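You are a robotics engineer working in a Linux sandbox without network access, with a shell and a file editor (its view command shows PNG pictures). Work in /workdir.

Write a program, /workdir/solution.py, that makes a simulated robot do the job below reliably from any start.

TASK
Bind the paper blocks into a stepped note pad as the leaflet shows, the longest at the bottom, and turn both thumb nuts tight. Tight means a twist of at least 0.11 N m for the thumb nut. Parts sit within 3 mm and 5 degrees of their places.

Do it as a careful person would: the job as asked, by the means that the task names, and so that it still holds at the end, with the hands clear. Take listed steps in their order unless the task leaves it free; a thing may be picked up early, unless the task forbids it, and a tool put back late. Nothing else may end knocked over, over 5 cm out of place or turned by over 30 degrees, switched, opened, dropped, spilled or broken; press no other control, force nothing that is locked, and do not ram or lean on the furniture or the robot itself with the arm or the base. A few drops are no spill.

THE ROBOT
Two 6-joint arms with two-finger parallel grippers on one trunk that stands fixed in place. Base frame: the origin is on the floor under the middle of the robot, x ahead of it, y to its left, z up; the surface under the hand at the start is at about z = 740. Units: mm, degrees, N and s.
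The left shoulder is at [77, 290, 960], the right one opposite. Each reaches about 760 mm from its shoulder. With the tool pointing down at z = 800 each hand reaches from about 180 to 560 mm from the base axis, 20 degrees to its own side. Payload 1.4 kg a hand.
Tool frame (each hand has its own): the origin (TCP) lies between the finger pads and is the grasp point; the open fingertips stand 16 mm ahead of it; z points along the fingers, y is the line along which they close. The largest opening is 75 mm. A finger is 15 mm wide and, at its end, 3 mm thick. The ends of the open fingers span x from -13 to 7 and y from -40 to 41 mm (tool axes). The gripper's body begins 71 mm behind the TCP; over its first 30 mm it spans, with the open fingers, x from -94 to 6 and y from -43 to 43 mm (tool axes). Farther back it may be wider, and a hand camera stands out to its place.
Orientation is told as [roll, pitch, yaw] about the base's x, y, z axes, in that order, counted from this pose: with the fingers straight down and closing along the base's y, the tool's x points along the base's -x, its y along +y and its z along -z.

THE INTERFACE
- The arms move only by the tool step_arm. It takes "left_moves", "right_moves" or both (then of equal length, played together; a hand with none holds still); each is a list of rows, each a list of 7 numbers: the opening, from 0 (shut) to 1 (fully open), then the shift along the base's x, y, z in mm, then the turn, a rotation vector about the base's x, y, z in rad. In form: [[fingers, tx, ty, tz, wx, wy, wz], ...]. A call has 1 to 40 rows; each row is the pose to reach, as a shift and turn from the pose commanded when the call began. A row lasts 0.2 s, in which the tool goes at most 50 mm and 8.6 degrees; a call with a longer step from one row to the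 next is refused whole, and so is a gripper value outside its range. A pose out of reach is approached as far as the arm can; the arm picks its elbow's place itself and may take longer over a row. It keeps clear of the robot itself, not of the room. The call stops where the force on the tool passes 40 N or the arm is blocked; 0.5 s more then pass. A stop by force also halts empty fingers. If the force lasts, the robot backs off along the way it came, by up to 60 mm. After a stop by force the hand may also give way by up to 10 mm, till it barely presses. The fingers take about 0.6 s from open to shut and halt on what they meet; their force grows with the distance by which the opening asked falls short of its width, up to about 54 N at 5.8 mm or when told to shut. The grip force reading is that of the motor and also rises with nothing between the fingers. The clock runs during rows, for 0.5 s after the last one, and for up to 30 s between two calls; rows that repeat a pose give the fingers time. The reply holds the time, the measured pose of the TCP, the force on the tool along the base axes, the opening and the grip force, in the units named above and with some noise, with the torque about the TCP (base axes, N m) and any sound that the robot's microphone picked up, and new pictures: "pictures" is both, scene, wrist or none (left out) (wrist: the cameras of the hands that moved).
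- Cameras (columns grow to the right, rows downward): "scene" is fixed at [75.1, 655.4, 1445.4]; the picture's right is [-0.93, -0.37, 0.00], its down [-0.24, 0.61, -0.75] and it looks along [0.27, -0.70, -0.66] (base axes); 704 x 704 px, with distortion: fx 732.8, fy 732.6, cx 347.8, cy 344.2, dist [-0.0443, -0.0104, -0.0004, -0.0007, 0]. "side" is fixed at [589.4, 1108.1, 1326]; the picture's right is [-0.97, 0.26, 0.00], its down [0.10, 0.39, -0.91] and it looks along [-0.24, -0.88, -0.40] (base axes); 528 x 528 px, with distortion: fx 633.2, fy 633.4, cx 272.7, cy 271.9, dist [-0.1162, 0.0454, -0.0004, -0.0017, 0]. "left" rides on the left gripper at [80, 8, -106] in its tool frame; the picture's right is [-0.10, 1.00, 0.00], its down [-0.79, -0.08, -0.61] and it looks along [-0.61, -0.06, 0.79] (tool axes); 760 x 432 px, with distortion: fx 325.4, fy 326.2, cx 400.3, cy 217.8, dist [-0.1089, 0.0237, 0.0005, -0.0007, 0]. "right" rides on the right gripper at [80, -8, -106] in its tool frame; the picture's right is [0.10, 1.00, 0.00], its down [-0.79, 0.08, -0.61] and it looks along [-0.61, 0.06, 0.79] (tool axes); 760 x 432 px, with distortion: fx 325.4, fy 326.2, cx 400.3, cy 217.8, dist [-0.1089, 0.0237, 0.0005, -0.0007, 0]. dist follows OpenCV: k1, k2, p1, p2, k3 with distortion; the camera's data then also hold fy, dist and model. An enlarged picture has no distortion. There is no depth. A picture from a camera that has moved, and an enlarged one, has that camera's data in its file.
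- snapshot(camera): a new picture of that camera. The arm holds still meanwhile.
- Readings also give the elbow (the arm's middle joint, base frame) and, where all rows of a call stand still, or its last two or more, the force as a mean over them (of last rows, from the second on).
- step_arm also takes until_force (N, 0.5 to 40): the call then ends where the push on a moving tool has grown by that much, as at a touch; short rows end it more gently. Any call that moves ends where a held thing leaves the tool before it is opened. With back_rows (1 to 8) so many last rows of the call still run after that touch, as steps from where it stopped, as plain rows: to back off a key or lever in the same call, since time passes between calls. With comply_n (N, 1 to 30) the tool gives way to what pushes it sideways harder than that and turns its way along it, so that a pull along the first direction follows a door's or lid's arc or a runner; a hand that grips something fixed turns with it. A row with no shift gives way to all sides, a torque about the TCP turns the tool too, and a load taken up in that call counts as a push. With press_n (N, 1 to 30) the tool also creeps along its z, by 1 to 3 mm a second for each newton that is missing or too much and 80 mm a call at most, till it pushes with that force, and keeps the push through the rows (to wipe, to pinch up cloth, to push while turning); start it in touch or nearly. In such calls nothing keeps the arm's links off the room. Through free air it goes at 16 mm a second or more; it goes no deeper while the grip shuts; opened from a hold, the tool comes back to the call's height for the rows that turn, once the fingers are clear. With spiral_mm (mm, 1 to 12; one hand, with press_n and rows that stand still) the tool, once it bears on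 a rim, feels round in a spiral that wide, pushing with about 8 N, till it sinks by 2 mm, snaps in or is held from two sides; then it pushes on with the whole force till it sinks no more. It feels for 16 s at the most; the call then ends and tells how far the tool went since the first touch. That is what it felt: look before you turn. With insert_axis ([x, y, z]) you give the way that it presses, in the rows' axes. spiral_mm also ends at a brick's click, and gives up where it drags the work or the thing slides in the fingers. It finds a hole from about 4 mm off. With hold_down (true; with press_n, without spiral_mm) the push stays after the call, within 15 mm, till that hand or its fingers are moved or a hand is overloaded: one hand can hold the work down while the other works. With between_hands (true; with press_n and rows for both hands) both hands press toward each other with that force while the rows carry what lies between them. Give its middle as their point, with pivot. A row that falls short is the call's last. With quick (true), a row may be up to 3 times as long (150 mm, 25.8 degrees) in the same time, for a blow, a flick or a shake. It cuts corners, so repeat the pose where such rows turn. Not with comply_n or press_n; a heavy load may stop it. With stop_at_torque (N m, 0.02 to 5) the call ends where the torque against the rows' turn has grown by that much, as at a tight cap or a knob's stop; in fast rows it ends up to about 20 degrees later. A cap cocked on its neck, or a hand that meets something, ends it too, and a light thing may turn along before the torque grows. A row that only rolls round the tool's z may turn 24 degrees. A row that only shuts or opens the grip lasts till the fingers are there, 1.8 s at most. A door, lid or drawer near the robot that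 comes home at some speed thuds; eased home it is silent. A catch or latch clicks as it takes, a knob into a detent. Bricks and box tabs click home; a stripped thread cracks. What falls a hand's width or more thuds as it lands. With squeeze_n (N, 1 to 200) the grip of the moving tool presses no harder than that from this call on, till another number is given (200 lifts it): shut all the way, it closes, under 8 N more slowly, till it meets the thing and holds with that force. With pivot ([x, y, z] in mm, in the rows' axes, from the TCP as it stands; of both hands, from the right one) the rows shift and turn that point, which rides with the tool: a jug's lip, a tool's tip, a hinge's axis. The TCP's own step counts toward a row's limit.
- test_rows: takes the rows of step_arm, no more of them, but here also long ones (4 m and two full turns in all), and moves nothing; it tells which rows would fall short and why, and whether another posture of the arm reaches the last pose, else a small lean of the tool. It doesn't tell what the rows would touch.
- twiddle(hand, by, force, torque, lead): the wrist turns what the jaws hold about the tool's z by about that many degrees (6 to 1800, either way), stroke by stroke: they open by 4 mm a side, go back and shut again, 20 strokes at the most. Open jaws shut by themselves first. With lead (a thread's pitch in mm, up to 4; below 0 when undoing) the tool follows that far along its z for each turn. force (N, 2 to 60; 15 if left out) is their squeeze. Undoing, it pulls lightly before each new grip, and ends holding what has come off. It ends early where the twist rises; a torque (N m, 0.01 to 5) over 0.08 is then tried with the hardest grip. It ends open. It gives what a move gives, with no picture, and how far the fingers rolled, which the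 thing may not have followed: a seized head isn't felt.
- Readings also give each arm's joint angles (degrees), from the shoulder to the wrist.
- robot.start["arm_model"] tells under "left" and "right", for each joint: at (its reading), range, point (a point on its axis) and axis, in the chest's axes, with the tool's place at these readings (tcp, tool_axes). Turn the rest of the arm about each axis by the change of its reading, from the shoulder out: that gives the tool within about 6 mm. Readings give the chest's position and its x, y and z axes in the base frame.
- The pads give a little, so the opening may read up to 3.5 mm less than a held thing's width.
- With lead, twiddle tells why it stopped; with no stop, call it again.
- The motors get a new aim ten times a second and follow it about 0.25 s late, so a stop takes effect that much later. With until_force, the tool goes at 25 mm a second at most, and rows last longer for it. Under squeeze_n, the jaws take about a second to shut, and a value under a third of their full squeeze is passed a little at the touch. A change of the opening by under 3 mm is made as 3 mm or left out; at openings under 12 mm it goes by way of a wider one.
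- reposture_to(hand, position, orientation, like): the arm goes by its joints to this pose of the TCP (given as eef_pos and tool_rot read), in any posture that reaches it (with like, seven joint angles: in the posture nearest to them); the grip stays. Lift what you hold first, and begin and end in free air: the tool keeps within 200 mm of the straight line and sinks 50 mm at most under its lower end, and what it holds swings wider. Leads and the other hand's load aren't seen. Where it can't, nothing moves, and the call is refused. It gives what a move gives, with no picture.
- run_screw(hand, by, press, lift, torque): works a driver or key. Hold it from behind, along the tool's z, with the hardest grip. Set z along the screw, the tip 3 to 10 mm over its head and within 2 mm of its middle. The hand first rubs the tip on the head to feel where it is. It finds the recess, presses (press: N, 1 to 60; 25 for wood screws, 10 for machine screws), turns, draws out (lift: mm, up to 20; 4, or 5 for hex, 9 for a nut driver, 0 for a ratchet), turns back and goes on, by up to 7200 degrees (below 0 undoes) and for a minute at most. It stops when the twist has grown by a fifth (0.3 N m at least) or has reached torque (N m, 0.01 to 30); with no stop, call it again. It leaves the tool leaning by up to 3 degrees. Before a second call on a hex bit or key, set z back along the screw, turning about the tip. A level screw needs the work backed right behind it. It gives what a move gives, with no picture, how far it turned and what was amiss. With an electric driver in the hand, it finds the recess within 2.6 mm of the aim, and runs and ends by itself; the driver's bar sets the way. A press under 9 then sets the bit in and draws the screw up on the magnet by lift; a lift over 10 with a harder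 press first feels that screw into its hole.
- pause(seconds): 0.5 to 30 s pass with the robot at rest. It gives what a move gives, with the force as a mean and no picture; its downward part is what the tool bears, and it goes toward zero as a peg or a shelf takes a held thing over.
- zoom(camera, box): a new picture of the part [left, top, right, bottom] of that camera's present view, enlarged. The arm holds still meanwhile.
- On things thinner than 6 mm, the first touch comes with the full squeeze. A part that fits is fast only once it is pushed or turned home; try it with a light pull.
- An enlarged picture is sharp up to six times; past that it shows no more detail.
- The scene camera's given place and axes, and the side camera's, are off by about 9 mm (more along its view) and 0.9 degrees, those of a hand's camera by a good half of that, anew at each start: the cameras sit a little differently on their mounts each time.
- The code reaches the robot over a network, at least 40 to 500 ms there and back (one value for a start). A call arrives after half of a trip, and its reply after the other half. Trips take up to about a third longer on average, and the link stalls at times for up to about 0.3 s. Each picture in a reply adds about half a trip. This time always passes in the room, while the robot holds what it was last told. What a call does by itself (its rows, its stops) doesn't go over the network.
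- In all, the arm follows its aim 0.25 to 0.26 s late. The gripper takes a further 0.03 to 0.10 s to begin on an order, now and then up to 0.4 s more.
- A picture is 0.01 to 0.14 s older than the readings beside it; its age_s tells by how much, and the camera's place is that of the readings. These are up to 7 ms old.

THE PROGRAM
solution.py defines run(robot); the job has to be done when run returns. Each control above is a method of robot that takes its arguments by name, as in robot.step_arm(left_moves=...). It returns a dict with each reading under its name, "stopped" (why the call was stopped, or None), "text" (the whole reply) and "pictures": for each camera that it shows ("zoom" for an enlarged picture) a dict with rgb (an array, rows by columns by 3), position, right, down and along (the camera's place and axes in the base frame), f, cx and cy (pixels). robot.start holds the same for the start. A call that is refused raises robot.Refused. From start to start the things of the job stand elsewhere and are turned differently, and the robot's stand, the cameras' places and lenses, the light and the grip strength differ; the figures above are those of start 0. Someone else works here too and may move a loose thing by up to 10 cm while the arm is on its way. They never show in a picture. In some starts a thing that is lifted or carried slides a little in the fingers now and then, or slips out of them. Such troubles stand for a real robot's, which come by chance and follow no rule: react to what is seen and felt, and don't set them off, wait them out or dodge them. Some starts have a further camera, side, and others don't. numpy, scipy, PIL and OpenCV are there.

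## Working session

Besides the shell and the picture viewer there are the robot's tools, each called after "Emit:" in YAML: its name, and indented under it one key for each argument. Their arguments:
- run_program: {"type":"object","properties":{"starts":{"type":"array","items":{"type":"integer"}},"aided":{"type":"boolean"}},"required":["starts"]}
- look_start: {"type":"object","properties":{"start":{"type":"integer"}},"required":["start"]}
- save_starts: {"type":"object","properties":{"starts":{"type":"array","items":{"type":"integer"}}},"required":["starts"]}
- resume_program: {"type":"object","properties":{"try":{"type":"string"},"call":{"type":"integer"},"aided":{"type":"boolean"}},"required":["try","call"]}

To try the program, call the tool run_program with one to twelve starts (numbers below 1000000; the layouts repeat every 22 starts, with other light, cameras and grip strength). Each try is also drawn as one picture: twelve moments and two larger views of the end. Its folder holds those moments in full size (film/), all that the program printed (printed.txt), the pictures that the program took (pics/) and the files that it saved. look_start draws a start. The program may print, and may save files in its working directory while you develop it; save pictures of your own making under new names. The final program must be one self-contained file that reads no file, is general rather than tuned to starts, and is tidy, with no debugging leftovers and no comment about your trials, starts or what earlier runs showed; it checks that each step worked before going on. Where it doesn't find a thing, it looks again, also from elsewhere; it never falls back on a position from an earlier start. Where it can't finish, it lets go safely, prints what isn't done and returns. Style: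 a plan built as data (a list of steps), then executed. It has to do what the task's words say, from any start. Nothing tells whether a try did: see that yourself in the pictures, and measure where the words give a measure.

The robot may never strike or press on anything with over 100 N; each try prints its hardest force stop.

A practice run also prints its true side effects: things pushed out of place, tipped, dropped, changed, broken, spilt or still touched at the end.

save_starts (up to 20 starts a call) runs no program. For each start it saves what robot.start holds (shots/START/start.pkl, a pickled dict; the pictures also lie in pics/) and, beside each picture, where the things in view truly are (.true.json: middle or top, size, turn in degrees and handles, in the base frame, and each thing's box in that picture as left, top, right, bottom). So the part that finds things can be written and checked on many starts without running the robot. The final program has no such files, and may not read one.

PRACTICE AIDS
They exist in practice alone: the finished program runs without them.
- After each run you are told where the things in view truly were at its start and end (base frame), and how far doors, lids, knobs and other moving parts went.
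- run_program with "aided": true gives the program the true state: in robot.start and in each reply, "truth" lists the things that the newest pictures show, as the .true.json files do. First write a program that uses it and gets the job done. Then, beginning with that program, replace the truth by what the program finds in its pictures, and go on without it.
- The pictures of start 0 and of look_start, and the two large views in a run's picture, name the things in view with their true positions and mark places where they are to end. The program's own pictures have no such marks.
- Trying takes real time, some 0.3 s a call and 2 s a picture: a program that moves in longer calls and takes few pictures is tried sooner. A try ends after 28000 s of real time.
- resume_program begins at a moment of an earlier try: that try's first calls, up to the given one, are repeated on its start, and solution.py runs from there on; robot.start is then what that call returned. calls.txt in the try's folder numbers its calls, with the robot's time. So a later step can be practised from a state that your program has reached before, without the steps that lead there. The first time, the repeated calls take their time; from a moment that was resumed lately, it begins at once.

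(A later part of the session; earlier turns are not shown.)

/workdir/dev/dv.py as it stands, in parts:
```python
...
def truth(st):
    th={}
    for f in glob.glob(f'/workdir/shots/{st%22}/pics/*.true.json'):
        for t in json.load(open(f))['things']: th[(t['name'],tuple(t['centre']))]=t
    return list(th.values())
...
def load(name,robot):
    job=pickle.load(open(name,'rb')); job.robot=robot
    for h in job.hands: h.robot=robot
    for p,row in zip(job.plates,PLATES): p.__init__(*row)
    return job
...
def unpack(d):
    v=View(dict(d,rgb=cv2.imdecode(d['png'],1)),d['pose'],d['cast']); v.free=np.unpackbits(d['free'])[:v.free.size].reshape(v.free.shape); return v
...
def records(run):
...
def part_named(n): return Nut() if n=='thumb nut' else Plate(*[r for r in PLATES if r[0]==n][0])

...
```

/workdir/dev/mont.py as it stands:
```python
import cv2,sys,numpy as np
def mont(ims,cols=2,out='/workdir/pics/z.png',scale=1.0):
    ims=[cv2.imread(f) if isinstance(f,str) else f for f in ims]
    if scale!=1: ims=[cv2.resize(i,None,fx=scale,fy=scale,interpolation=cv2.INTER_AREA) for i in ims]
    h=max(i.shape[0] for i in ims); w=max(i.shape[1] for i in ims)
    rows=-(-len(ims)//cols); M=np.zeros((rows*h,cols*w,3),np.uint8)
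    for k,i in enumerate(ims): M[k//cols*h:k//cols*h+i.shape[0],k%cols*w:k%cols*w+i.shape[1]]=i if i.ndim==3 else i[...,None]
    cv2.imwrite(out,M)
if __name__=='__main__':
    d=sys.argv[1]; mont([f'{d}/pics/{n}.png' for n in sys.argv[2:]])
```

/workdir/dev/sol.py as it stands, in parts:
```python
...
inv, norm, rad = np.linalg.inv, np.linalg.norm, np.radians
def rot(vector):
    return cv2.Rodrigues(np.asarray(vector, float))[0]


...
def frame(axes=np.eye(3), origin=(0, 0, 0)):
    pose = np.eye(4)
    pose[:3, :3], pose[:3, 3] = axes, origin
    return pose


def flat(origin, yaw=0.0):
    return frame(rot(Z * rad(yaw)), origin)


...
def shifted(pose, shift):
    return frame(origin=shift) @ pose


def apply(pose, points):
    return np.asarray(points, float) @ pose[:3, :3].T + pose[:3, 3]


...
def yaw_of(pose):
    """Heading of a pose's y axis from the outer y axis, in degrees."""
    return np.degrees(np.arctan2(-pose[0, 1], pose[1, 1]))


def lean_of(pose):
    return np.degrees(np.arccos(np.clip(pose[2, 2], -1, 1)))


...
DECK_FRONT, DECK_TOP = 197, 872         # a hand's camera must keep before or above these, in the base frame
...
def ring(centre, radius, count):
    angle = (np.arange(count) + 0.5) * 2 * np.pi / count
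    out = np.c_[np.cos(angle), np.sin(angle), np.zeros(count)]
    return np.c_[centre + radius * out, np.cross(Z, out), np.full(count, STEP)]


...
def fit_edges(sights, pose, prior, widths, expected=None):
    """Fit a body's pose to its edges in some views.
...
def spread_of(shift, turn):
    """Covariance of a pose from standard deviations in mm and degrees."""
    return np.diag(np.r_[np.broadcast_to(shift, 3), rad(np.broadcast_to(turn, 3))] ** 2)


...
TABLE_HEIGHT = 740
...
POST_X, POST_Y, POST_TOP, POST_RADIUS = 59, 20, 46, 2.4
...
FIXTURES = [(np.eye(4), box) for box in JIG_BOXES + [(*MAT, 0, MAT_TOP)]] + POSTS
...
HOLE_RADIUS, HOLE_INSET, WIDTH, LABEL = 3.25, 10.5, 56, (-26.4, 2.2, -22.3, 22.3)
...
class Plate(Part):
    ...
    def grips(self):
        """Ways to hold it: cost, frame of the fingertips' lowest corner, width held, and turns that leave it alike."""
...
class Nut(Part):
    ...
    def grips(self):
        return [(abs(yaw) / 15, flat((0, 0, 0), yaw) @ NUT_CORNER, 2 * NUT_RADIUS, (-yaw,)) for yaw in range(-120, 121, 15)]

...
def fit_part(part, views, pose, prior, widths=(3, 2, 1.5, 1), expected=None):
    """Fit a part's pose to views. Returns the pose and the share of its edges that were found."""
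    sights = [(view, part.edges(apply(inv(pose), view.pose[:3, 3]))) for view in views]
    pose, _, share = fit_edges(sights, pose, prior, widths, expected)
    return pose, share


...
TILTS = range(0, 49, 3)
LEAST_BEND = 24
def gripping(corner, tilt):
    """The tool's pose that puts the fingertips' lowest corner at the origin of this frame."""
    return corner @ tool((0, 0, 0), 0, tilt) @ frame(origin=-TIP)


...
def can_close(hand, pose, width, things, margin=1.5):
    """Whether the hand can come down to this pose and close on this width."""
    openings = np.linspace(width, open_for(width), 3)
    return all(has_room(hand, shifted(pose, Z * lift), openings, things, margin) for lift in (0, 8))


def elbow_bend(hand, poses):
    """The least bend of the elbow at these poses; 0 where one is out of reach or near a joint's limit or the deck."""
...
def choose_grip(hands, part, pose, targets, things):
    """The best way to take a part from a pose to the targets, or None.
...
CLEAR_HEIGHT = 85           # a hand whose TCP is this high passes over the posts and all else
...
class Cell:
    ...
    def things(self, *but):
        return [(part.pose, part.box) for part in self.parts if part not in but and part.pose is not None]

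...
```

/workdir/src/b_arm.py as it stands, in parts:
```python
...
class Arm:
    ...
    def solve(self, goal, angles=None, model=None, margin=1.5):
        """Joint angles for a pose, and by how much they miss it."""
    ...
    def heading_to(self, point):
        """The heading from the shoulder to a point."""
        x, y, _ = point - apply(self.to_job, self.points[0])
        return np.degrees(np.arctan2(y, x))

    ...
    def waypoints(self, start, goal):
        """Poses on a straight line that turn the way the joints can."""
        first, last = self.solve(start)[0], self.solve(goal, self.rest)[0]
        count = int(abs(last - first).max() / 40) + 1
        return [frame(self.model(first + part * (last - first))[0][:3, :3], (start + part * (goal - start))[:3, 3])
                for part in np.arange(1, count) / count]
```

View /workdir/pics/z.png

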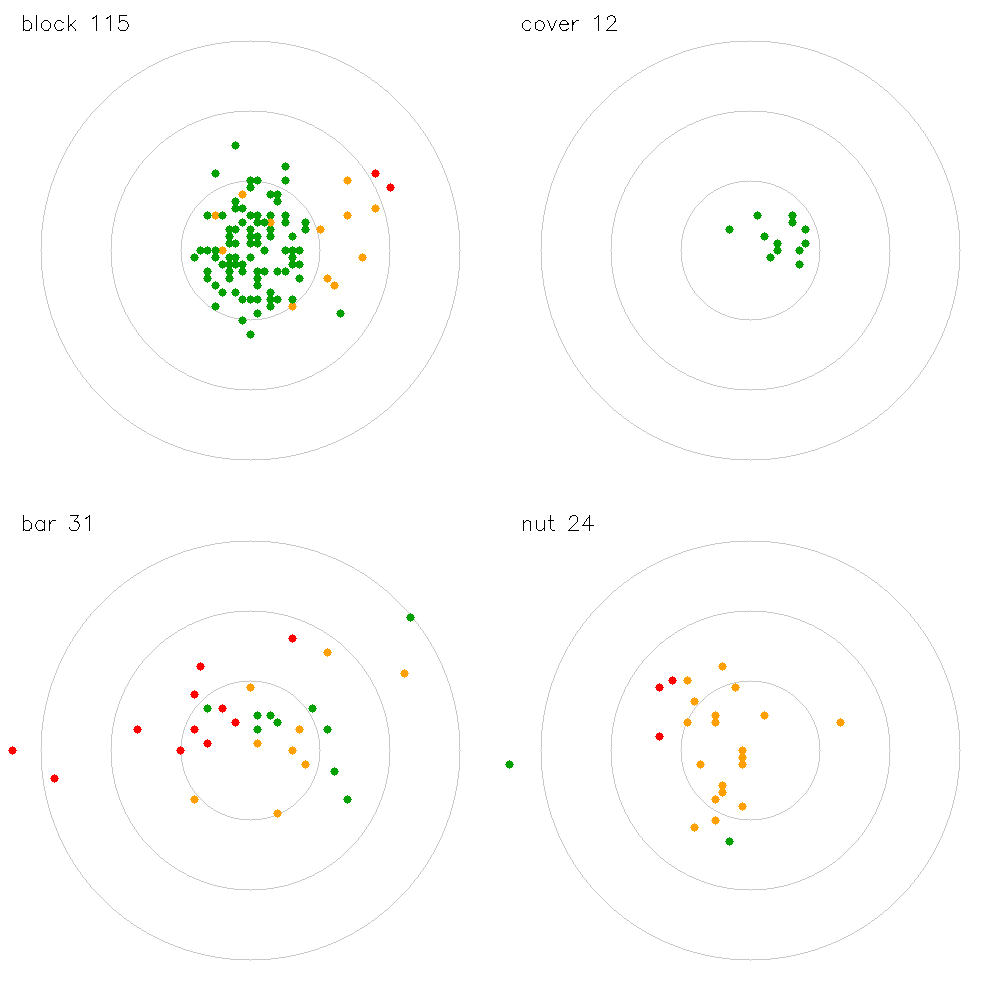

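```bash
cd /workdir/dev; cat > q6.py <<'E'
from dv import *
R=[r for run in ('033','034','035','036','037','038') for r in records(run) if r[2]=='inspect' and r[3]==sys.argv[1] and r[5][2,3]<47.5]
p=part_named(sys.argv[1]); holes=np.vstack([ring(s,HOLE_RADIUS,48) for s in p.spots])
out=[]
for d,n,tag,name,vs,pose,a in R:
    views=[unpack(v) for v in vs]
    if norm(vs[0]['pose'][:3,3]-vs[1]['pose'][:3,3])>0.45: continue
    q,_,sh=fit_edges([(views[1],holes)],pose,spread_of(3,(.05,.05,1)),(4,3,2,1.5,1))
    A,B=apply(pose,p.holes)-(59,0,0),apply(q,p.holes)-(59,0,0); out.append(np.r_[A,B,sh]); 
    if len(R)<40: print(d[4:],n,A,B,round(sh,2))
out=np.array(out); print(np.median(out[:,3:6]-out[:,:3],0),np.std(out[:,3:6]-out[:,:3],0))
E
python3 q6.py 'binding bar'; python3 q6.py 'front cover' | tail -1;  python3 q6.py 'teal paper block' | tail -1; python3 q6.py 'pink paper block' | tail -1
```

```text
start1 101 [ 0.95  0.57 42.31] [-0.97  0.37 43.12] 0.67
start0 78 [ 0.83 -0.16 44.29] [ 0.4  -0.14 44.52] 0.61
start0 80 [-0.22  0.37 45.52] [-1.32  0.41 46.14] 0.68
start0 82 [ 0.61  0.04 43.89] [-0.14  0.1  44.31] 0.68
start0 84 [-0.82  0.83 45.61] [-1.76  0.9  46.13] 0.69
start0 86 [ 0.66  0.28 44.59] [-0.51  0.37 45.2 ] 0.72
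start0 88 [ 1.15 -0.35 41.86] [ 0.11 -0.29 42.44] 0.68
start1 87 [-0.36  0.56 45.65] [-1.61  0.52 46.14] 0.71
start1 89 [ 2.34  1.93 43.69] [-0.    1.54 44.64] 0.68
start1 93 [ 2.24  1.09 44.09] [-0.6   0.7  45.21] 0.76
start1 95 [ 1.07  1.39 45.02] [-1.73  1.14 46.14] 0.75
start1 97 [ 0.64  1.56 45.48] [-2.4   1.13 46.69] 0.77
start1 98 [-68.79  99.49  23.05] [-71.33  99.25  24.06] 0.73
start1 103 [-2.83 -0.42 45.83] [-5.53  0.11 46.88] 0.75
start1 105 [ 0.37 -0.92 44.94] [-2.11 -0.51 45.84] 0.8
start1 107 [ 1.08  0.31 42.95] [-1.5   0.61 43.94] 0.79
start12 35 [-180.36   19.57   22.95] [-180.49   19.6    22.81] 0.68
start12 84 [ 1.41 -0.67 42.3 ] [-0.38 -0.59 42.96] 0.77
start13 91 [ 3.66 -0.19 39.84] [-0.06  0.04 42.59] 0.68
start13 93 [ 0.3   0.78 42.92] [ 0.32  0.78 42.88] 0.71
start13 100 [-0.03  0.86 44.01] [-0.71  0.91 44.52] 0.68
start13 102 [-3.39  0.03 45.91] [-3.58  0.04 46.03] 0.55
start13 104 [ 0.1   0.05 44.  ] [-0.4   0.15 44.34] 0.69
start13 106 [ 0.09  0.27 43.22] [-0.86  0.39 43.86] 0.64
start18 80 [-0.7   1.15 45.68] [-0.73  2.5  46.2 ] 0.72
start18 82 [-1.    0.01 45.74] [-1.    1.63 46.39] 0.72
start18 84 [-0.63  0.09 45.63] [-0.72  1.71 46.24] 0.74
start18 86 [-1.57  0.34 45.7 ] [-1.62  1.49 46.11] 0.7
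start18 88 [-0.76 -0.7  44.7 ] [-0.48  1.98 45.69] 0.72
start18 90 [-0.78  0.28 45.78] [-0.74  2.09 46.5 ] 0.73
start2 94 [ 0.4   0.44 42.3 ] [-0.87  0.56 42.79] 0.71
start21 89 [ 0.11  0.47 41.47] [ 0.88  0.38 40.92] 0.63
start5 88 [-0.59  0.59 41.36] [-1.29  0.73 41.61] 0.65
start7 85 [ 0.34  0.54 40.22] [ 0.56  0.56 40.06] 0.63
[-0.94  0.07  0.61] [1.15 0.7  0.54]
[-1.45  0.02  0.57] [0.32 0.06 0.21]
[-1.02  0.02  0.43] [0.37 0.04 0.1 ]
[-1.1   0.03  0.4 ] [0.35 0.06 0.13]
```

```bash
cd /workdir/dev; cat > q7.py <<'E'
from dv import *
R=[r for run in ('033','034','035','036','037','038') for r in records(run) if r[2]=='inspect' and r[3]=='binding bar' and 39<r[5][2,3]<47.5]
RED={('start0',80),('start0',84),('start1',87),('start1',95),('start1',97),('start1',103),('start13',102),('start18',80),('start18',82),('start18',84),('start18',86),('start18',90)}
R=[(r,[unpack(v) for v in r[4]]) for r in R if norm(r[4][0]['pose'][:3,3]-r[4][1]['pose'][:3,3])<0.45]
for N,shrink in ((12,0),(48,0),(48,.25),(48,.4),(24,.4),(96,.25),(96,.4)):
    p=part_named('binding bar'); p.marks=np.vstack([ring(s,HOLE_RADIUS,N) for s in p.spots])
    p.box=tuple(np.add(p.box,shrink*np.array((1,-1,1,-1,.6,-.6))))
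    red,green,sh=[],[],[]
    for (d,n,tag,name,vs,pose,a),views in R:
        q,s=fit_part(p,views,pose,spread_of((5,.6,5),(1.2,5,1.2)),(4,3,2,1.5,1)); B=apply(q,p.holes)-(59,0,0); sh.append(s)
        if (d[4:],n) in RED: red.append(B)
        elif B[2]<43.9: green.append(B)
    red,green=np.array(red),np.array(green)
    print(N,shrink,'red z',red[:,2].mean().round(2),red[:,2].std().round(2),'least off',np.sort(norm(red[:,:2],axis=1))[:3],'green',green[:,:2].mean(0),green[:,:2].std(0),len(green),np.mean(sh).round(2))
E
python3 q7.py
```

```text
12 0 red z 45.6 0.24 least off [0.42 0.63 0.82] green [0.79 0.35] [1.02 0.57] 13 0.76
48 0 red z 45.78 0.24 least off [0.69 0.82 0.87] green [0.13 0.26] [0.29 0.39] 11 0.73
48 0.25 red z 46.37 0.27 least off [1.39 1.5  1.74] green [-0.53  0.24] [0.66 0.42] 11 0.73
48 0.4 red z 46.44 0.34 least off [1.24 1.51 1.65] green [-0.84  0.21] [0.73 0.44] 10 0.71
24 0.4 red z 46.49 0.36 least off [1.12 1.23 1.59] green [-1.17  0.16] [0.76 0.42] 10 0.71
96 0.25 red z 46.25 0.31 least off [1.22 1.38 1.61] green [-0.41  0.26] [0.6 0.4] 11 0.72
96 0.4 red z 46.31 0.38 least off [1.19 1.37 1.52] green [-0.55  0.23] [0.68 0.41] 11 0.71
```

```bash
cd /workdir; for s in 4 8 14; do echo "### $s"; grep -v -E "creep|sides|^stroke   15" runs/038_start$s/log.txt | tail -14 | cut -c1-170; done; cat dev/p1.py; grep -E "^(seated|nut|!!)" runs/038_start{1,2,18}/log.txt | awk '/!!/{print prev; print} {prev=$0}' | cut -c1-170
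```

```text
### 4
identify #27 blue p True share 0.74 col 0.91 marks 0.49 [  28.7 -187.3   14.2] -6.42 0.68
  down #28 blue p 0.81 [-2.9 -1.  -1.9] 0.91
  down #29 blue p 0.80 [-1.2 -0.1 -0.8] 0.92
grip  blue p right 55.20 36.00 [-28.    0.   -4.5]
inspect #30 blue p 0.68 0.78 slip [ 0.1  0.2  1.   0.  -1.1  1. ] at [57.5  1.9 59.  -0.2 -1.1  1.4]
inspect #31 blue p 0.67 0.77 slip [-0.  -0.   0.1 -0.1 -0.  -0.1] at [58.9 -1.1 53.3  0.4 -0.7  0.2]
inspect #32 blue p 0.66 0.77 slip [ 0.   0.   0.1 -0.  -0.1 -0. ] at [59.6 -0.1 42.8 -0.6  0.4  0.4]
seated #33 blue p 0.77 0.87 [ 0.2 -0.1  0.1  0.  -0.2 -0.1]
== 4 put the teal paper block on the posts  call 93 t 304  
!!   could not put the teal paper block on the posts: the left hand cannot reach there
!!   could not put the teal paper block on the posts: the left hand cannot reach there
!!   could not put the teal paper block on the posts: the left hand cannot reach there
!!   could not put the teal paper block on the posts: the left hand cannot reach there
!!   not done: put the teal paper block on the posts; put the green paper block on the posts; put the yellow paper block on the posts; put the orange paper block on the p
### 8
== 10 put the front cover on the posts  call 264 t 607  
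identify #73 front  True share 0.68 col 0.39 marks 0.49 [-96.9 197.3  14. ] 1.58 0.05
  down #74 front  0.78 [1.9 0.1 1.1] 0.51
grip  front  left 55.10 21.00 [-8.   0.  -4.5]
inspect #75 front  0.59 0.74 slip [ 1.3  0.1  0.9 -0.1 -0.3  0. ] at [61.4  0.4 59.9 -0.2 -0.5  0.2]
inspect #76 front  0.71 0.75 slip [-0.1 -0.   0.1  0.   0.   0. ] at [57.9  1.3 52.1 -0.3 -0.8 -0.3]
inspect #77 front  0.72 0.74 slip [ 0.3  0.1 -0.2  0.1  0.2  0. ] at [59.1  0.5 42.9  0.4  0.6 -0.3]
seated #78 front  0.78 0.63 [-0.   0.3 -0.2 -0.4 -0.4 -0.7]
== 11 put the binding bar on the posts  call 289 t 644  
!!   could not put the binding bar on the posts: the left hand cannot reach there
!!   could not put the binding bar on the posts: the left hand cannot reach there
!!   could not put the binding bar on the posts: the left hand cannot reach there
!!   could not put the binding bar on the posts: the left hand cannot reach there
!!   not done: put the binding bar on the posts; screw the left thumb nut down; screw the right thumb nut down; tighten the right thumb nut; tighten the left thumb nut; t
### 14
== 10 put the front cover on the posts  call 252 t 568  
identify #69 front  True share 0.78 col 0.81 marks 0.49 [-95.8 185.8  13.9] 0.96 0.03
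  down #70 front  0.82 [-0.6 -0.1  0.4] 0.76
grip  front  right 55.20 15.00 [-12.    0.   -4.5]
inspect #71 front  0.67 0.72 slip [1.4 0.  0.8 0.1 0.1 0.1] at [61.  -0.5 62.1  0.1  0.1  0.1]
inspect #72 front  0.62 0.72 slip [-0.6  0.   0.2  0.1 -0.5 -0. ] at [57.7 -0.1 53.8  0.4 -1.5  0.1]
inspect #73 front  0.61 0.74 slip [ 0.2 -0.  -0.1 -0.   0.1  0. ] at [58.7  0.3 43.2 -0.3 -0.2  0. ]
seated #74 front  0.75 0.73 [-0.3  0.3 -0.2 -0.1 -0.1 -0.2]
== 11 put the binding bar on the posts  call 278 t 613  
!!   could not put the binding bar on the posts: there is no way to take the binding bar
!!   could not put the binding bar on the posts: there is no way to take the binding bar
!!   could not put the binding bar on the posts: there is no way to take the binding bar
!!   could not put the binding bar on the posts: there is no way to take the binding bar
!!   not done: put the binding bar on the posts; screw the left thumb nut down; screw the right thumb nut down; tighten the right thumb nut; tighten the left thumb nut; t
from dv import *
QUIET[0]=False
for d in sorted(glob.glob('/workdir/runs/%s_*'%sys.argv[1]),key=lambda d:int(d.split('start')[-1])):
    st=int(d.split('start')[-1]); f=d+'/job02.pkl'
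    if not os.path.exists(f): continue
    job=pickle.load(open(f,'rb')); print('start',st,'layout',st%22)
    level=8
    for part in job.plates:
        t=time.time()
        seat = flat(np.array([POST_X, 0, level]) - part.holes)
        tg=[seat, shifted(seat, Z * (POST_TOP + 12 - level))]
        over=[o.name for o in job.parts if o is not part and not o.mounted and lies_on(o,part) and o.pose[2,3]>part.pose[2,3]-8]
        way=choose_grip(job.hands,part,part.pose,tg,FIXTURES+job.things(part))
        if way is None: print('  ',part.name[:6],'NONE',over,part.pose[:3,3],'%.1f'%(time.time()-t))
        else: print('  ',part.name[:6],way[0].name,'tilt %.0f'%(180-lean_of(way[1])),apply(way[1],TIP),way[2],round(yaw_of(way[3])),over,'bend %.0f %.0f'%(elbow_bend(way[0],[part.pose@way[1]]),elbow_bend(way[0],[t@way[3]@way[1] for t in tg])),'%.1f'%(time.time()-t))
        part.pose,part.mounted=seat,True; level+=part.thickness
    job.level=level
    for nut,side in zip(job.nuts,(1,-1)):
        t=time.time(); post=np.array([POST_X,side*POST_Y,level]); hand,grip,ends=job.stroke_plan(post)
        first, last = np.mean(ends) + 12, np.mean(ends) - 25
        way=choose_grip([hand],nut,nut.pose,[flat(post, first), flat(post, last), flat(post + Z * 20, first)],FIXTURES+job.things(nut))
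        print('   nut',hand.name,'%.0f'%(180-lean_of(grip)),np.round(ends),nut.pose[:3,3],way and (round(180-lean_of(way[1])),round(yaw_of(way[3]))),'%.1f'%(time.time()-t))
runs/038_start1/log.txt:seated #82 front  0.76 0.59 [ 1.1 -0.4 -0.2  0.  -0.4 -0.2]
runs/038_start1/log.txt:!!   could not put the binding bar on the posts: the binding bar does not go onto the posts
runs/038_start1/log.txt:nut #134 thumb  0.56 0.54 [-0.1 -0.3  0.5]
runs/038_start1/log.txt:!!   could not tighten the right thumb nut: stopped in row 16 (right hand): the held thing left the tool; the commanded pose is now the measured o
runs/038_start1/log.txt:nut #136 thumb  0.66 0.60 [ 0.6 -0.6  0.5]
runs/038_start1/log.txt:!!   could not tighten the right thumb nut: stopped in row 12 (right hand): the held thing left the tool; the commanded pose is now the measured o
runs/038_start1/log.txt:nut #138 thumb  0.67 0.67 [ 0.5 -0.3  0.6]
runs/038_start1/log.txt:!!   could not tighten the right thumb nut: stopped in row 11 (right hand): the held thing left the tool; the commanded pose is now the measured o
runs/038_start1/log.txt:nut #139 thumb  0.48 0.76 [-0.1 -0.6  0.7]
runs/038_start1/log.txt:!!   could not tighten the right thumb nut: the thumb nut is not on its post
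runs/038_start1/log.txt:!!   could not tighten the right thumb nut: the thumb nut is not on its post
runs/038_start1/log.txt:!!   not done: tighten the right thumb nut; tighten the left thumb nut; tighten the right thumb nut; take the hands clear
runs/038_start2/log.txt:seated #37 teal p 0.77 0.88 [-1.8  0.   2.   0.   0.3  0.3]
runs/038_start2/log.txt:!!   could not put the teal paper block on the posts: the teal paper block does not lie flat on the stack
runs/038_start2/log.txt:seated #95 bindin 0.82 0.92 [-0.   0.2  0.4 -0.8 -3.4 -1.1]
runs/038_start2/log.txt:!!   could not put the binding bar on the posts: the binding bar does not lie flat on the stack
runs/038_start2/log.txt:nut #115 thumb  0.51 0.75 [ 0.4 -0.9  4.8]
runs/038_start2/log.txt:!!   could not screw the right thumb nut down: the thumb nut is not on its post
runs/038_start2/log.txt:nut #131 thumb  0.64 0.65 [-0.1  0.5  0.4]
runs/038_start2/log.txt:!!   could not tighten the right thumb nut: stopped in row 15 (right hand): the held thing left the tool; the commanded pose is now the measured o
runs/038_start2/log.txt:nut #133 thumb  0.69 0.61 [-0.4  0.9  0.4]
runs/038_start2/log.txt:!!   could not tighten the right thumb nut: stopped in row 15 (right hand): the held thing left the tool; the commanded pose is now the measured o
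runs/038_start2/log.txt:nut #136 thumb  0.71 0.64 [-0.1  1.   0.1]
runs/038_start2/log.txt:!!   done
runs/038_start18/log.txt:seated #75 front  0.79 0.57 [ 0.1 -0.4 -0.3  0.2 -0.3 -0.1]
runs/038_start18/log.txt:!!   could not put the binding bar on the posts: the binding bar does not go onto the posts
runs/038_start18/log.txt:nut #115 thumb  0.48 0.75 [-0.2  0.2  5.2]
runs/038_start18/log.txt:!!   could not screw the right thumb nut down: the thumb nut is not on its post
runs/038_start18/log.txt:nut #132 thumb  0.61 0.74 [0.  0.6 0.2]
runs/038_start18/log.txt:!!   done
```

```bash
cd /workdir/dev; for d in ../runs/*/; do [ -f $d/job02.pkl ] && echo -n "$(basename $d) "; done; echo; cat > q8.py <<'E'
from dv import *
import traceback
QUIET[0]=False
for st,idx in ((4,4),(8,11)):
    job=pickle.load(open(f'/workdir/runs/038_start{st}/job{idx:02d}.pkl','rb')); part=job.plates[idx-2]
    seat = flat(np.array([POST_X, 0, job.level]) - part.holes); tg=[seat, shifted(seat, Z * (POST_TOP + 12 - job.level))]
    hand,grip,width,turn=choose_grip(job.hands,part,part.pose,tg,FIXTURES+job.things(part))
    goal=shifted(part.pose@grip,Z*40); pose=hand.pose
    print(st,hand.name,job.busy.name,pose[:3,3],yaw_of(pose),180-lean_of(pose),'->',goal[:3,3],yaw_of(goal),180-lean_of(goal))
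    start, end = (shifted(p, Z * max(CLEAR_HEIGHT - p[2, 3], DECK_TOP + 15 - TABLE_HEIGHT - (p @ hand.mount)[2, 3], 0)) for p in (pose, goal))
    a=hand.angles; print(a,hand.low,hand.high)
    for g in [start,*hand.waypoints(start,end),end,goal]:
        a,m=hand.solve(g,a); print(g[:3,3],a,m,hand.solve(g,hand.rest))
E
python3 q8.py
```

```text
032_start7 033_start25 033_start28 033_start31 033_start32 033_start33 033_start38 034_start1 038_start0 038_start1 038_start12 038_start13 038_start14 038_start18 038_start2 038_start21 038_start4 038_start5 038_start7 038_start8 
4 left right [-289.5   284.92  231.72] 0.22082218864300876 0.34037954311500584 -> [  24.43 -104.8    65.46] 1.1733181118324358 35.90655206396332
[-10.81  -6.36 112.73  73.49  89.29  -9.81] [-148.  -88.    2.  -88.    2. -118.] [173. 118. 175.  88. 178. 118.]
[-289.5   284.92  231.72] [-10.81  -6.36 112.73  73.49  89.29  -9.81] 0.0 (array([-10.81,  -6.36, 112.73,  73.49,  89.29,  -9.81]), np.float64(0.0013748696035446816))
[-184.85  155.01  192.51] [ 17.97  10.94 102.94  58.05  97.98  17.47] 0.0026977845653330733 (array([ 17.97,  10.94, 102.94,  58.05,  97.98,  17.47]), np.float64(0.011853822173800379))
[-80.21  25.11 153.3 ] [ 31.31  35.67  77.54  49.64 106.03  29.22] 0.00016859666138838007 (array([ 31.31,  35.67,  77.54,  49.64, 106.03,  29.22]), np.float64(0.006571254907325895))
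[  24.43 -104.8   114.09] [ 37.31  68.05  31.25  50.3  109.85  33.68] 3.892291102526576 (array([ 37.31,  76.03,  14.88,  59.15, 109.88,  33.8 ]), np.float64(9.675247755413507))
[  24.43 -104.8    65.46] [ 37.35  75.82  26.1   48.29 109.91  33.87] 0.011504033089004384 (array([ 37.35,  75.82,  26.08,  48.3 , 109.91,  33.87]), np.float64(0.0006535669361572807))
8 left left [ 25.74   1.49 100.83] -0.09391660299241471 21.96539804907573 -> [-114.27 -254.76   60.68] -8.11211394075921 35.85391847192841
[28.1  52.84 59.43 49.55 99.88 27.97] [-148.  -88.    2.  -88.    2. -118.] [173. 118. 175.  88. 178. 118.]
[ 25.74   1.49 100.83] [28.1  52.84 59.43 49.55 99.88 27.97] 0.0 (array([28.1 , 52.84, 59.43, 49.55, 99.88, 27.97]), np.float64(0.006541931671232412))
[ -44.26 -126.64  104.31] [ 45.81  53.98  56.95  49.07 109.05  39.67] 0.0007269387702606656 (array([ 45.81,  53.98,  56.95,  49.07, 109.05,  39.67]), np.float64(0.0009988577544824393))
[-114.27 -254.76  107.79] [ 61.22  74.39  17.58  65.24 117.38  49.04] 1.4029156028945073 (array([ 61.23,  76.24,  13.8 ,  67.38, 117.4 ,  49.11]), np.float64(2.4136395301287514))
[-114.27 -254.76   60.68] [ 61.33  71.86  33.33  52.29 117.44  49.22] 0.003555898540568521 (array([ 61.33,  71.86,  33.33,  52.29, 117.44,  49.22]), np.float64(0.0029365622136273))
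```

```bash
cd /workdir/dev; cat > q9.py <<'E'
from dv import *
QUIET[0]=False
ims=[]
for d,idx in (('033_start25',7),('033_start31',9),('033_start32',9),('038_start14',9)):
    job=pickle.load(open(f'/workdir/runs/{d}/job02.pkl','rb')); part=job.plates[idx]
    for p in job.plates[:idx]: p.pose=flat(np.array([POST_X, 0, 8]) - p.holes); p.mounted=True
    print(d,part.name,part.pose[:3,3],'yaw',yaw_of(part.pose),'lean',lean_of(part.pose),part.pose[:3,2],[h.name for h in job.hands],[n.pose[:3,3] for n in job.nuts])
    things=FIXTURES+job.things(part)
    for cost,corner,width,turns in part.grips()[::1 if idx==9 else 3]:
        row=''
        for tilt in TILTS:
            g=part.pose@gripping(corner,tilt)
            c=can_close(job.hands[0],g,width,things); b=[elbow_bend(h,[g,shifted(g,Z*45)]) for h in job.hands]
            row+=('c' if c else '.')+''.join(h.name[0].upper() if x>LEAST_BEND else '-' for h,x in zip(job.hands,b))+' '
        print('  %4.0f %s'%(yaw_of(part.pose@corner),corner[:3,3]),row)
    for h in job.hands: print(h.name,'shoulder',apply(h.to_job,h.points[0]),h.heading_to(part.pose[:3,3]))
    st=int(d.split('start')[1])%22
    ims.append(cv2.imread(glob.glob(f'/workdir/shots/{st}/pics/*scene.png')[0]))
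mont(ims,cols=2)
E
python3 q9.py
```

```text
033_start25 pink paper block [ 54.45 266.76  13.95] yaw 0.10634380387945769 lean 0.1416837601522234 [0. 0. 1.] ['left', 'right'] [array([-177.77,  -60.05,    0.85]), array([-133.87,   29.31,    0.85])]
     0 [-28.    0.   -4.5] c-- c-- c-- c-- c-- c-- c-- c-- c-- c-- c-- c-- .-- .-- .-- .-- .-- 
     0 [-24.    0.   -4.5] c-- c-- c-- c-- c-- c-- c-- c-- c-- c-- c-- c-- c-- c-- c-- c-- c-- 
     0 [-20.    0.   -4.5] .-- c-- c-- c-- c-- c-- c-- c-- c-- c-- c-- c-- c-- c-- c-- c-- c-- 
     0 [-16.    0.   -4.5] .-- .-- c-- c-- c-- c-- c-- c-- c-- c-- c-- c-- c-- c-- c-- c-- c-- 
     0 [-12.    0.   -4.5] .-- .-- c-- c-- c-- c-- c-- c-- c-- c-- c-- c-- c-- c-- c-- c-- c-- 
     0 [-8.   0.  -4.5] .-- .-- .-- c-- c-- c-- c-- c-- c-- c-- c-- c-- c-- c-- c-- c-- c-- 
     0 [-4.   0.  -4.5] .-- .-- .-- c-- c-- c-- c-- c-- c-- c-- c-- c-- c-- c-- c-- c-- c-- 
     0 [ 0.   0.  -4.5] .-- .-- .-- .-- c-- c-- c-- c-- c-- c-- c-- c-- c-- c-- c-- c-- c-- 
     0 [ 4.   0.  -4.5] .-- .-- .-- .-- .-- .-- .-- .-- .-- c-- c-- c-- c-- c-- c-- c-- c-- 
     0 [ 8.   0.  -4.5] .-- .-- .-- .-- .-- .-- .-- .-- .-- c-- c-- c-- c-- c-- c-- c-- c-- 
     0 [12.   0.  -4.5] .-- .-- .-- .-- .-- .-- .-- .-- .-- .-- .-- .-- .-- .-- .-- .-- .-- 
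     0 [16.   0.  -4.5] .-- .-- .-- .-- .-- .-- .-- .-- .-- .-- .-- .-- .-- .-- .-- .-- .-- 
     0 [20.   0.  -4.5] .-- .-- .-- .-- .-- .-- .-- .-- .-- .-- .-- .-- .-- .-- .-- .-- .-- 
left shoulder [-713.85  173.54  179.2 ] 6.9185049854426905
right shoulder [-297.06 -258.07  179.2 ] 56.18728132894816
033_start31 binding bar [   7.63 -226.65   11.45] yaw 89.13169946166475 lean 15.571842584839986 [-0.27 -0.02  0.96] ['left', 'right'] [array([-164.59,  -12.43,    0.85]), array([-108.31,   23.57,    0.85])]
    89 [-2.5  0.  -2. ] .-R .-R .-R .-R .-R .-R .-R .-R .-R .-R .-R .-R .-R .-R .-R .-R .-R 
    89 [-2.5  0.   0.7] .-R .-R .-R .-R .-R .-R .-R .-R .-R .-R .-R .-R .-R .-R .-R .-R .-R 
    89 [-2.5  0.   2. ] .-R .-R .-R .-R .-R .-R .-R .-R .-R .-R .-R .-R .-R .-R .-R .-R .-R 
   -91 [ 2.5 -0.  -2. ] .-R .-R .-R .-R .-R .-R .-R .-R .-- .-- .-- .-- .L- .L- .L- .L- .L- 
   -91 [ 2.5 -0.   0.7] .-R .-R .-R .-R .-R .-R .-R .-R .-- .-- .-- .-- .L- .L- .L- .L- .L- 
   -91 [ 2.5 -0.   2. ] .-R .-R .-R .-R .-R .-R .-R .-R .-- .-- .-- .-- .L- .L- .L- .L- .L- 
   179 [-0. -3. -2.] c-- c-- c-- c-- c-- c-- c-- c-- c-- c-- c-- c-- c-- c-- .-- .-- .-- 
   179 [-0.  -3.   0.7] c-- c-- c-- c-- c-- c-- c-- c-- c-- c-- c-- c-- c-- c-- .-- .-- .-- 
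   179 [-0. -3.  2.] c-- c-- c-- c-- c-- c-- c-- c-- c-- c-- c-- c-- c-- c-- .-- .-- .-- 
    -1 [-0.  3. -2.] .-R .-R .-R .-R .-R .-R c-R c-R c-R c-R c-R c-R .-R .LR .LR .LR .LR 
    -1 [-0.   3.   0.7] .-R c-R c-R c-R c-R c-R c-R c-R c-R c-R c-R c-R .-R .LR .LR .LR .LR 
    -1 [-0.  3.  2.] c-R c-R c-R c-R c-R c-R c-R c-R c-R c-R c-R c-R .-R .LR .LR .LR .LR 
left shoulder [-430.1  240.   179.2] -46.83153736672191
right shoulder [-430.1 -360.   179.2] 16.943540955805727
033_start32 binding bar [ -41.33 -381.46   -0.02] yaw 53.641492436007034 lean 0.05507705945066728 [-0. -0.  1.] ['left', 'right'] [array([-158.24,  -44.75,    0.85]), array([-184.39, -101.62,    0.85])]
    54 [-2.5  0.  -2. ] .-R .-R .-R .-R .-R .-R .-R .-R .-R .-R .-R .-R .-R .-R .-R .-R .-R 
    54 [-2.5  0.   0.7] c-R c-R c-R c-R c-R c-R c-R .-R .-R .-R .-R .-R .-R .-R .-R .-R .-R 
    54 [-2.5  0.   2. ] c-R c-R c-R c-R c-R c-R c-R .-R .-R .-R .-R .-R .-R .-R .-R .-R .-R 
  -126 [ 2.5 -0.  -2. ] .-R .-R .-R .-R .-- .-- .-- .-- .-- .-- .-- .-- .-- .-- .-- .-- .-- 
  -126 [ 2.5 -0.   0.7] .-R .-R c-R c-R c-- c-- c-- c-- c-- c-- c-- c-- c-- c-- c-- .-- .-- 
  -126 [ 2.5 -0.   2. ] .-R .-R c-R c-R c-- c-- c-- c-- c-- c-- c-- c-- c-- c-- c-- c-- .-- 
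   144 [-0. -3. -2.] .-- .-- .-- .-- .-- .-- .-- .-- .-- .-- .-- .-- .-- .-- .-- .-- .-- 
   144 [-0.  -3.   0.7] c-- c-- c-- c-- c-- c-- c-- c-- c-- c-- c-- c-- c-- c-- c-- c-- .-- 
   144 [-0. -3.  2.] c-- c-- c-- c-- c-- c-- c-- c-- c-- c-- c-- c-- c-- c-- c-- c-- .-- 
   -36 [-0.  3. -2.] .-R .-R .-R .-R .-R .-R .-R .-R .-R .-R .-R .-R .-R .-R .-R .-R .-R 
   -36 [-0.   3.   0.7] c-R c-R c-R c-R c-R c-R c-R c-R c-R c-R c-R c-R c-R c-R c-R .-R .-R 
   -36 [-0.  3.  2.] c-R c-R c-R c-R c-R c-R c-R c-R c-R c-R c-R c-R c-R c-R c-R c-R .-R 
left shoulder [-479.85  302.03  179.  ] -57.315865802266096
right shoulder [-500.79 -297.6   179.  ] -10.342558595527436
038_start14 binding bar [ -47.46 -266.99    2.56] yaw 29.584774067669475 lean 10.881902793964125 [0.19 0.01 0.98] ['left', 'right'] [array([-141.76,   14.72,    0.85]), array([-103.74,   -5.6 ,    0.85])]
    30 [-2.5  0.  -2. ] .-R .-R .-R .-R .-R .-R .-R .-R .-R .-R .-R .-R .-R .-R .-R .-R .-R 
    30 [-2.5  0.   0.7] .-R .-R .-R .-R .-R .-R .-R .-R .-R .-R .-R .-R .-R .-R .-R .-R .-R 
    30 [-2.5  0.   2. ] .-R .-R .-R .-R .-R .-R .-R .-R .-R .-R .-R .-R .-R .-R .-R .-R .-R 
  -150 [ 2.5 -0.  -2. ] .-- .-- .-- .-- .-- .-- .-- .-- .-- .-- .-- .-- .-- .-- .-- .-- .-- 
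  -150 [ 2.5 -0.   0.7] .-- .-- .-- .-- .-- .-- .-- .-- .-- .-- .-- .-- .-- .-- .-- .-- .-- 
  -150 [ 2.5 -0.   2. ] .-- .-- .-- .-- .-- .-- .-- .-- .-- .-- .-- .-- .-- .-- .-- .-- .-- 
   120 [-0. -3. -2.] .-- .-- .-- .-- .-- .-- .-- .-- .-- .-- .-- .-- .-- .-- .-- .-- .-- 
   120 [-0.  -3.   0.7] .-- .-- .-- .-- .-- .-- .-- .-- .-- .-- .-- .-- .-- .-- .-- .-- .-- 
   120 [-0. -3.  2.] .-- .-- .-- .-- .-- .-- .-- .-- .-- .-- .-- .-- .-- .-- .-- .-- .-- 
   -60 [-0.  3. -2.] .-R .-R .-R .-R .-R .-R .-R .-R .-R .-R .-R .-R .-R .-R .-R .-R .-R 
   -60 [-0.   3.   0.7] .-R .-R .-R .-R .-R .-R .-R .-R .-R .-R .-R .-R .-R .-R .-R .-R .-R 
   -60 [-0.  3.  2.] .-R .-R .-R .-R .-R .-R .-R .-R .-R .-R .-R .-R .-R .-R .-R .-R .-R 
left shoulder [-430.   390.1  179.2] -59.79341336942899
right shoulder [-430.  -209.9  179.2] -8.48871381407657
```

View /workdir/pics/z.png

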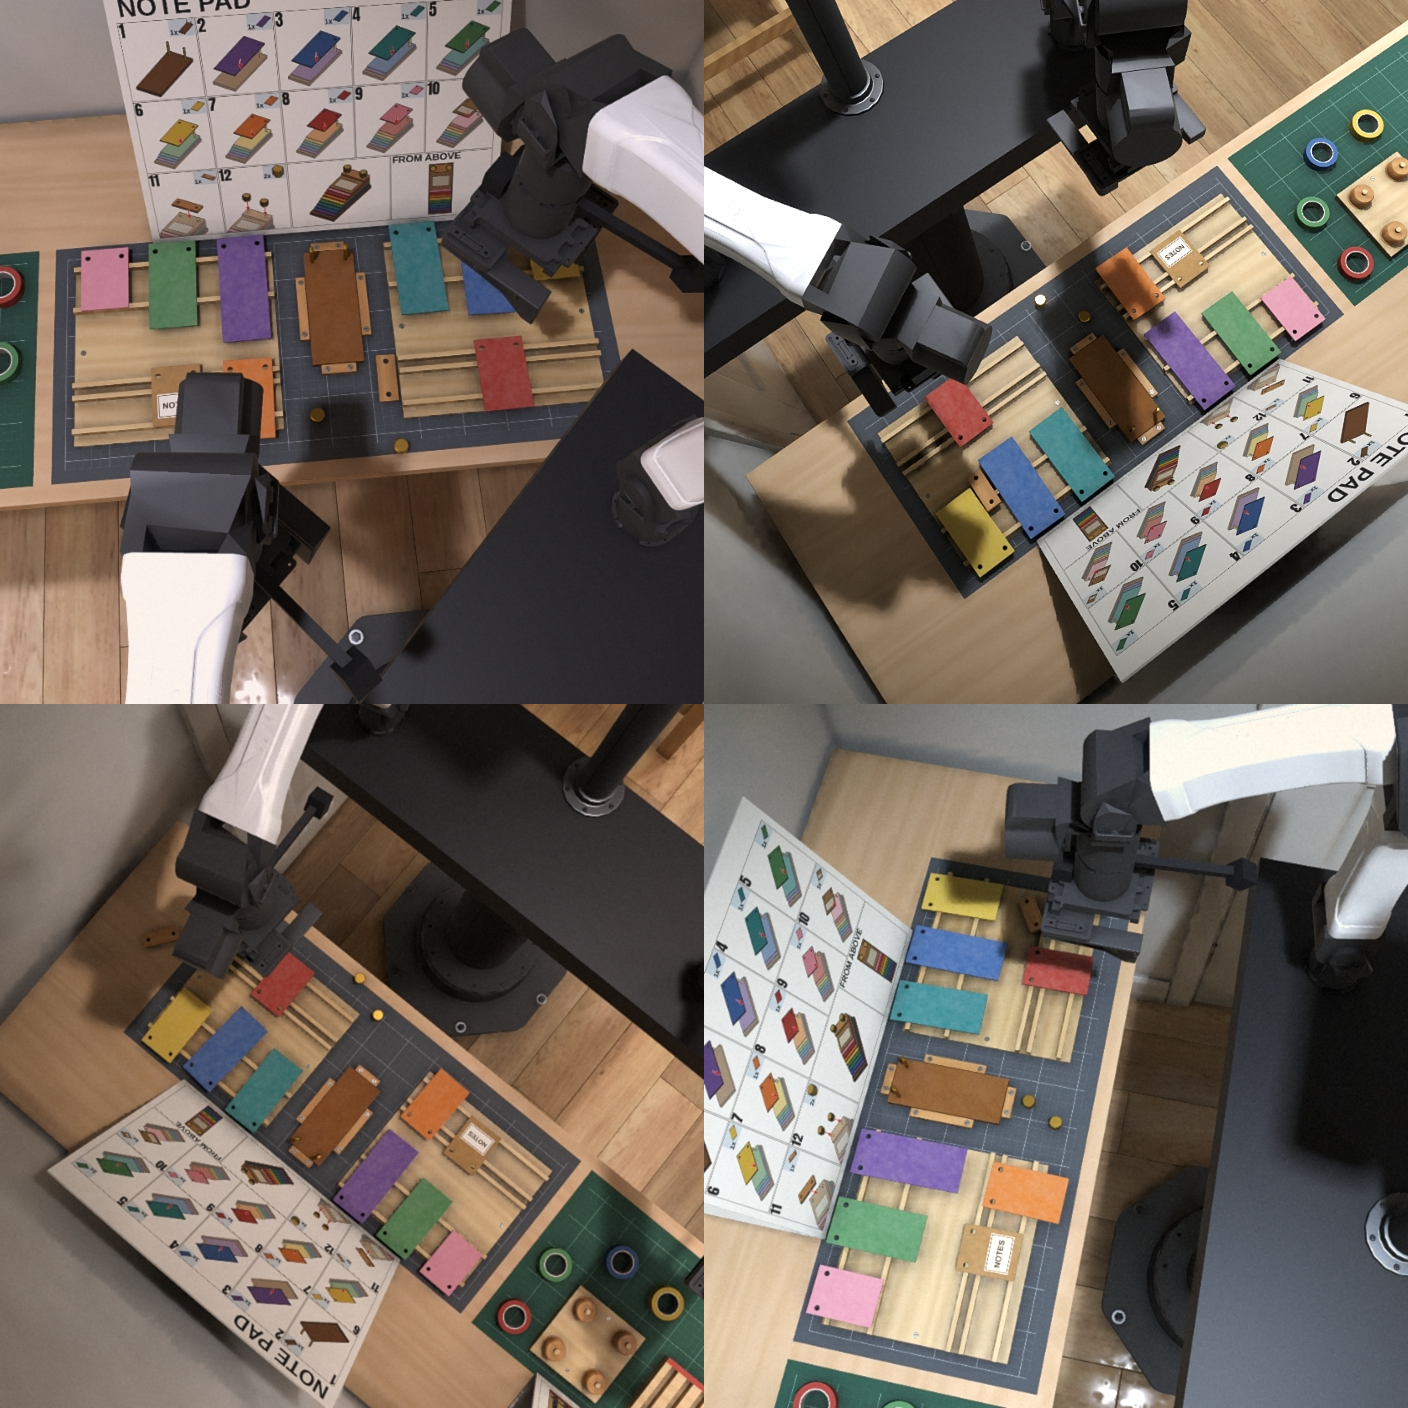

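```bash
cd /workdir/dev; cat > q10.py <<'E'
from dv import *
job=pickle.load(open(f'/workdir/runs/033_start25/job02.pkl','rb')); part=job.plates[7]
for h in job.hands:
  print(h.name)
  for yaw,roll in ((0,0),(0,7),(0,14),(10,0),(20,0),(30,0),(10,7),(20,7)):
    row=''
    for tilt in (24,30,36,42,48,54,60,66,72):
        g=part.pose@flat((-33,0,-4),yaw)@frame(rot(X*rad(roll)))@gripping(np.eye(4),tilt)
        a,m=h.solve(g,h.rest,margin=3); a2,m2=h.solve(shifted(g,Z*30),a,margin=3)
        row+=' %3.0f/%3.0f'%(a[2] if m<.5 else -m,a2[2] if m2<.5 else -m2)
    print(yaw,roll,row)
E
python3 q10.py; grep -E "identify.*bindin" ../runs/038_start14/log.txt; python3 -c "
from dv import *
for st in (14,9): print([t for t in truth(st) if t['name']=='binding bar'][:1])"
```

```text
left
0 0  -110/-108 -96/-94 -76/-77 -59/-60 -41/-44 -30/-25 -16/-11  23/ 29  39/ 43
0 7  -111/-108 -90/-88 -74/-73 -56/-57 -40/-41 -27/-23 -13/ -8  28/ 33  41/ 45
0 14  -109/-105 -89/-87 -71/-70 -50/-53 -38/-39 -25/-21 -17/ -9  31/ 35  42/ 46
10 0  -113/-110 -93/-91 -76/-76 -55/-58 -42/-42 -28/-26 -10/-14  28/ 32  41/ 45
20 0  -114/-111 -94/-92 -77/-75 -60/-59 -44/-44 -30/-28 -15/-14  17/ 26  37/ 41
30 0  -116/-113 -97/-95 -80/-78 -65/-64 -50/-48 -35/-35 -23/-21  -9/ -6  21/ 30
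10 7  -115/-111 -95/-93 -76/-74 -59/-58 -42/-43 -28/-26 -12/-12  26/ 31  40/ 44
20 7  -119/-115 -100/-97 -81/-79 -65/-63 -48/-47 -33/-33 -21/-16  -9/ -1  33/ 38
right
0 0  -48/-51 -41/-43 -34/-35 -26/-27 -20/-19 -44/-14 -35/ -3  29/ 30  40/ 41
0 7  -29/-33 -23/-24 -15/-16  -9/-11  26/ 22  37/ 36  44/ 44  48/ 49  52/ 54
0 14  -13/-13  20/ -4  37/ 34  46/ 44  51/ 50  55/ 55  58/ 58  60/ 61  61/ 63
10 0  -43/-46 -31/-35 -22/-23 -11/-12  28/ 25  43/ 43  53/ 53  59/ 60  64/ 66
20 0  -38/-41 -24/-28 -10/-14  34/ 31  50/ 49  60/ 60  67/ 68  73/ 74  77/ 79
30 0  -34/-37 -18/-21  23/ -1  48/ 46  60/ 60  70/ 69  77/ 77  82/ 83  85/ 87
10 7  -27/-30 -14/-19  -1/ -3  39/ 37  50/ 49  58/ 57  63/ 63  67/ 68  71/ 72
20 7  -24/-27  -9/-14  36/ 33  51/ 50  61/ 60  68/ 68  74/ 75  78/ 79  81/ 83
identify #5 bindin True share 0.76 col 0.79 marks 0.35 [ -47.5 -267.     2.6] 29.58 10.88
[{'name': 'binding bar', 'centre': [441.0, -354.0, 752.0], 'size': [56.0, 22.0, 5.0], 'yaw': -60.0, 'tilt': 14, 'foot_top_z': [744.0, 760.0]}]
[{'name': 'binding bar', 'centre': [500.0, -168.0, 754.0], 'size': [56.0, 22.0, 5.0], 'yaw': -1.0, 'tilt': 16, 'foot_top_z': [744.0, 764.0], 'box': [198, 220, 224, 253]}]
```

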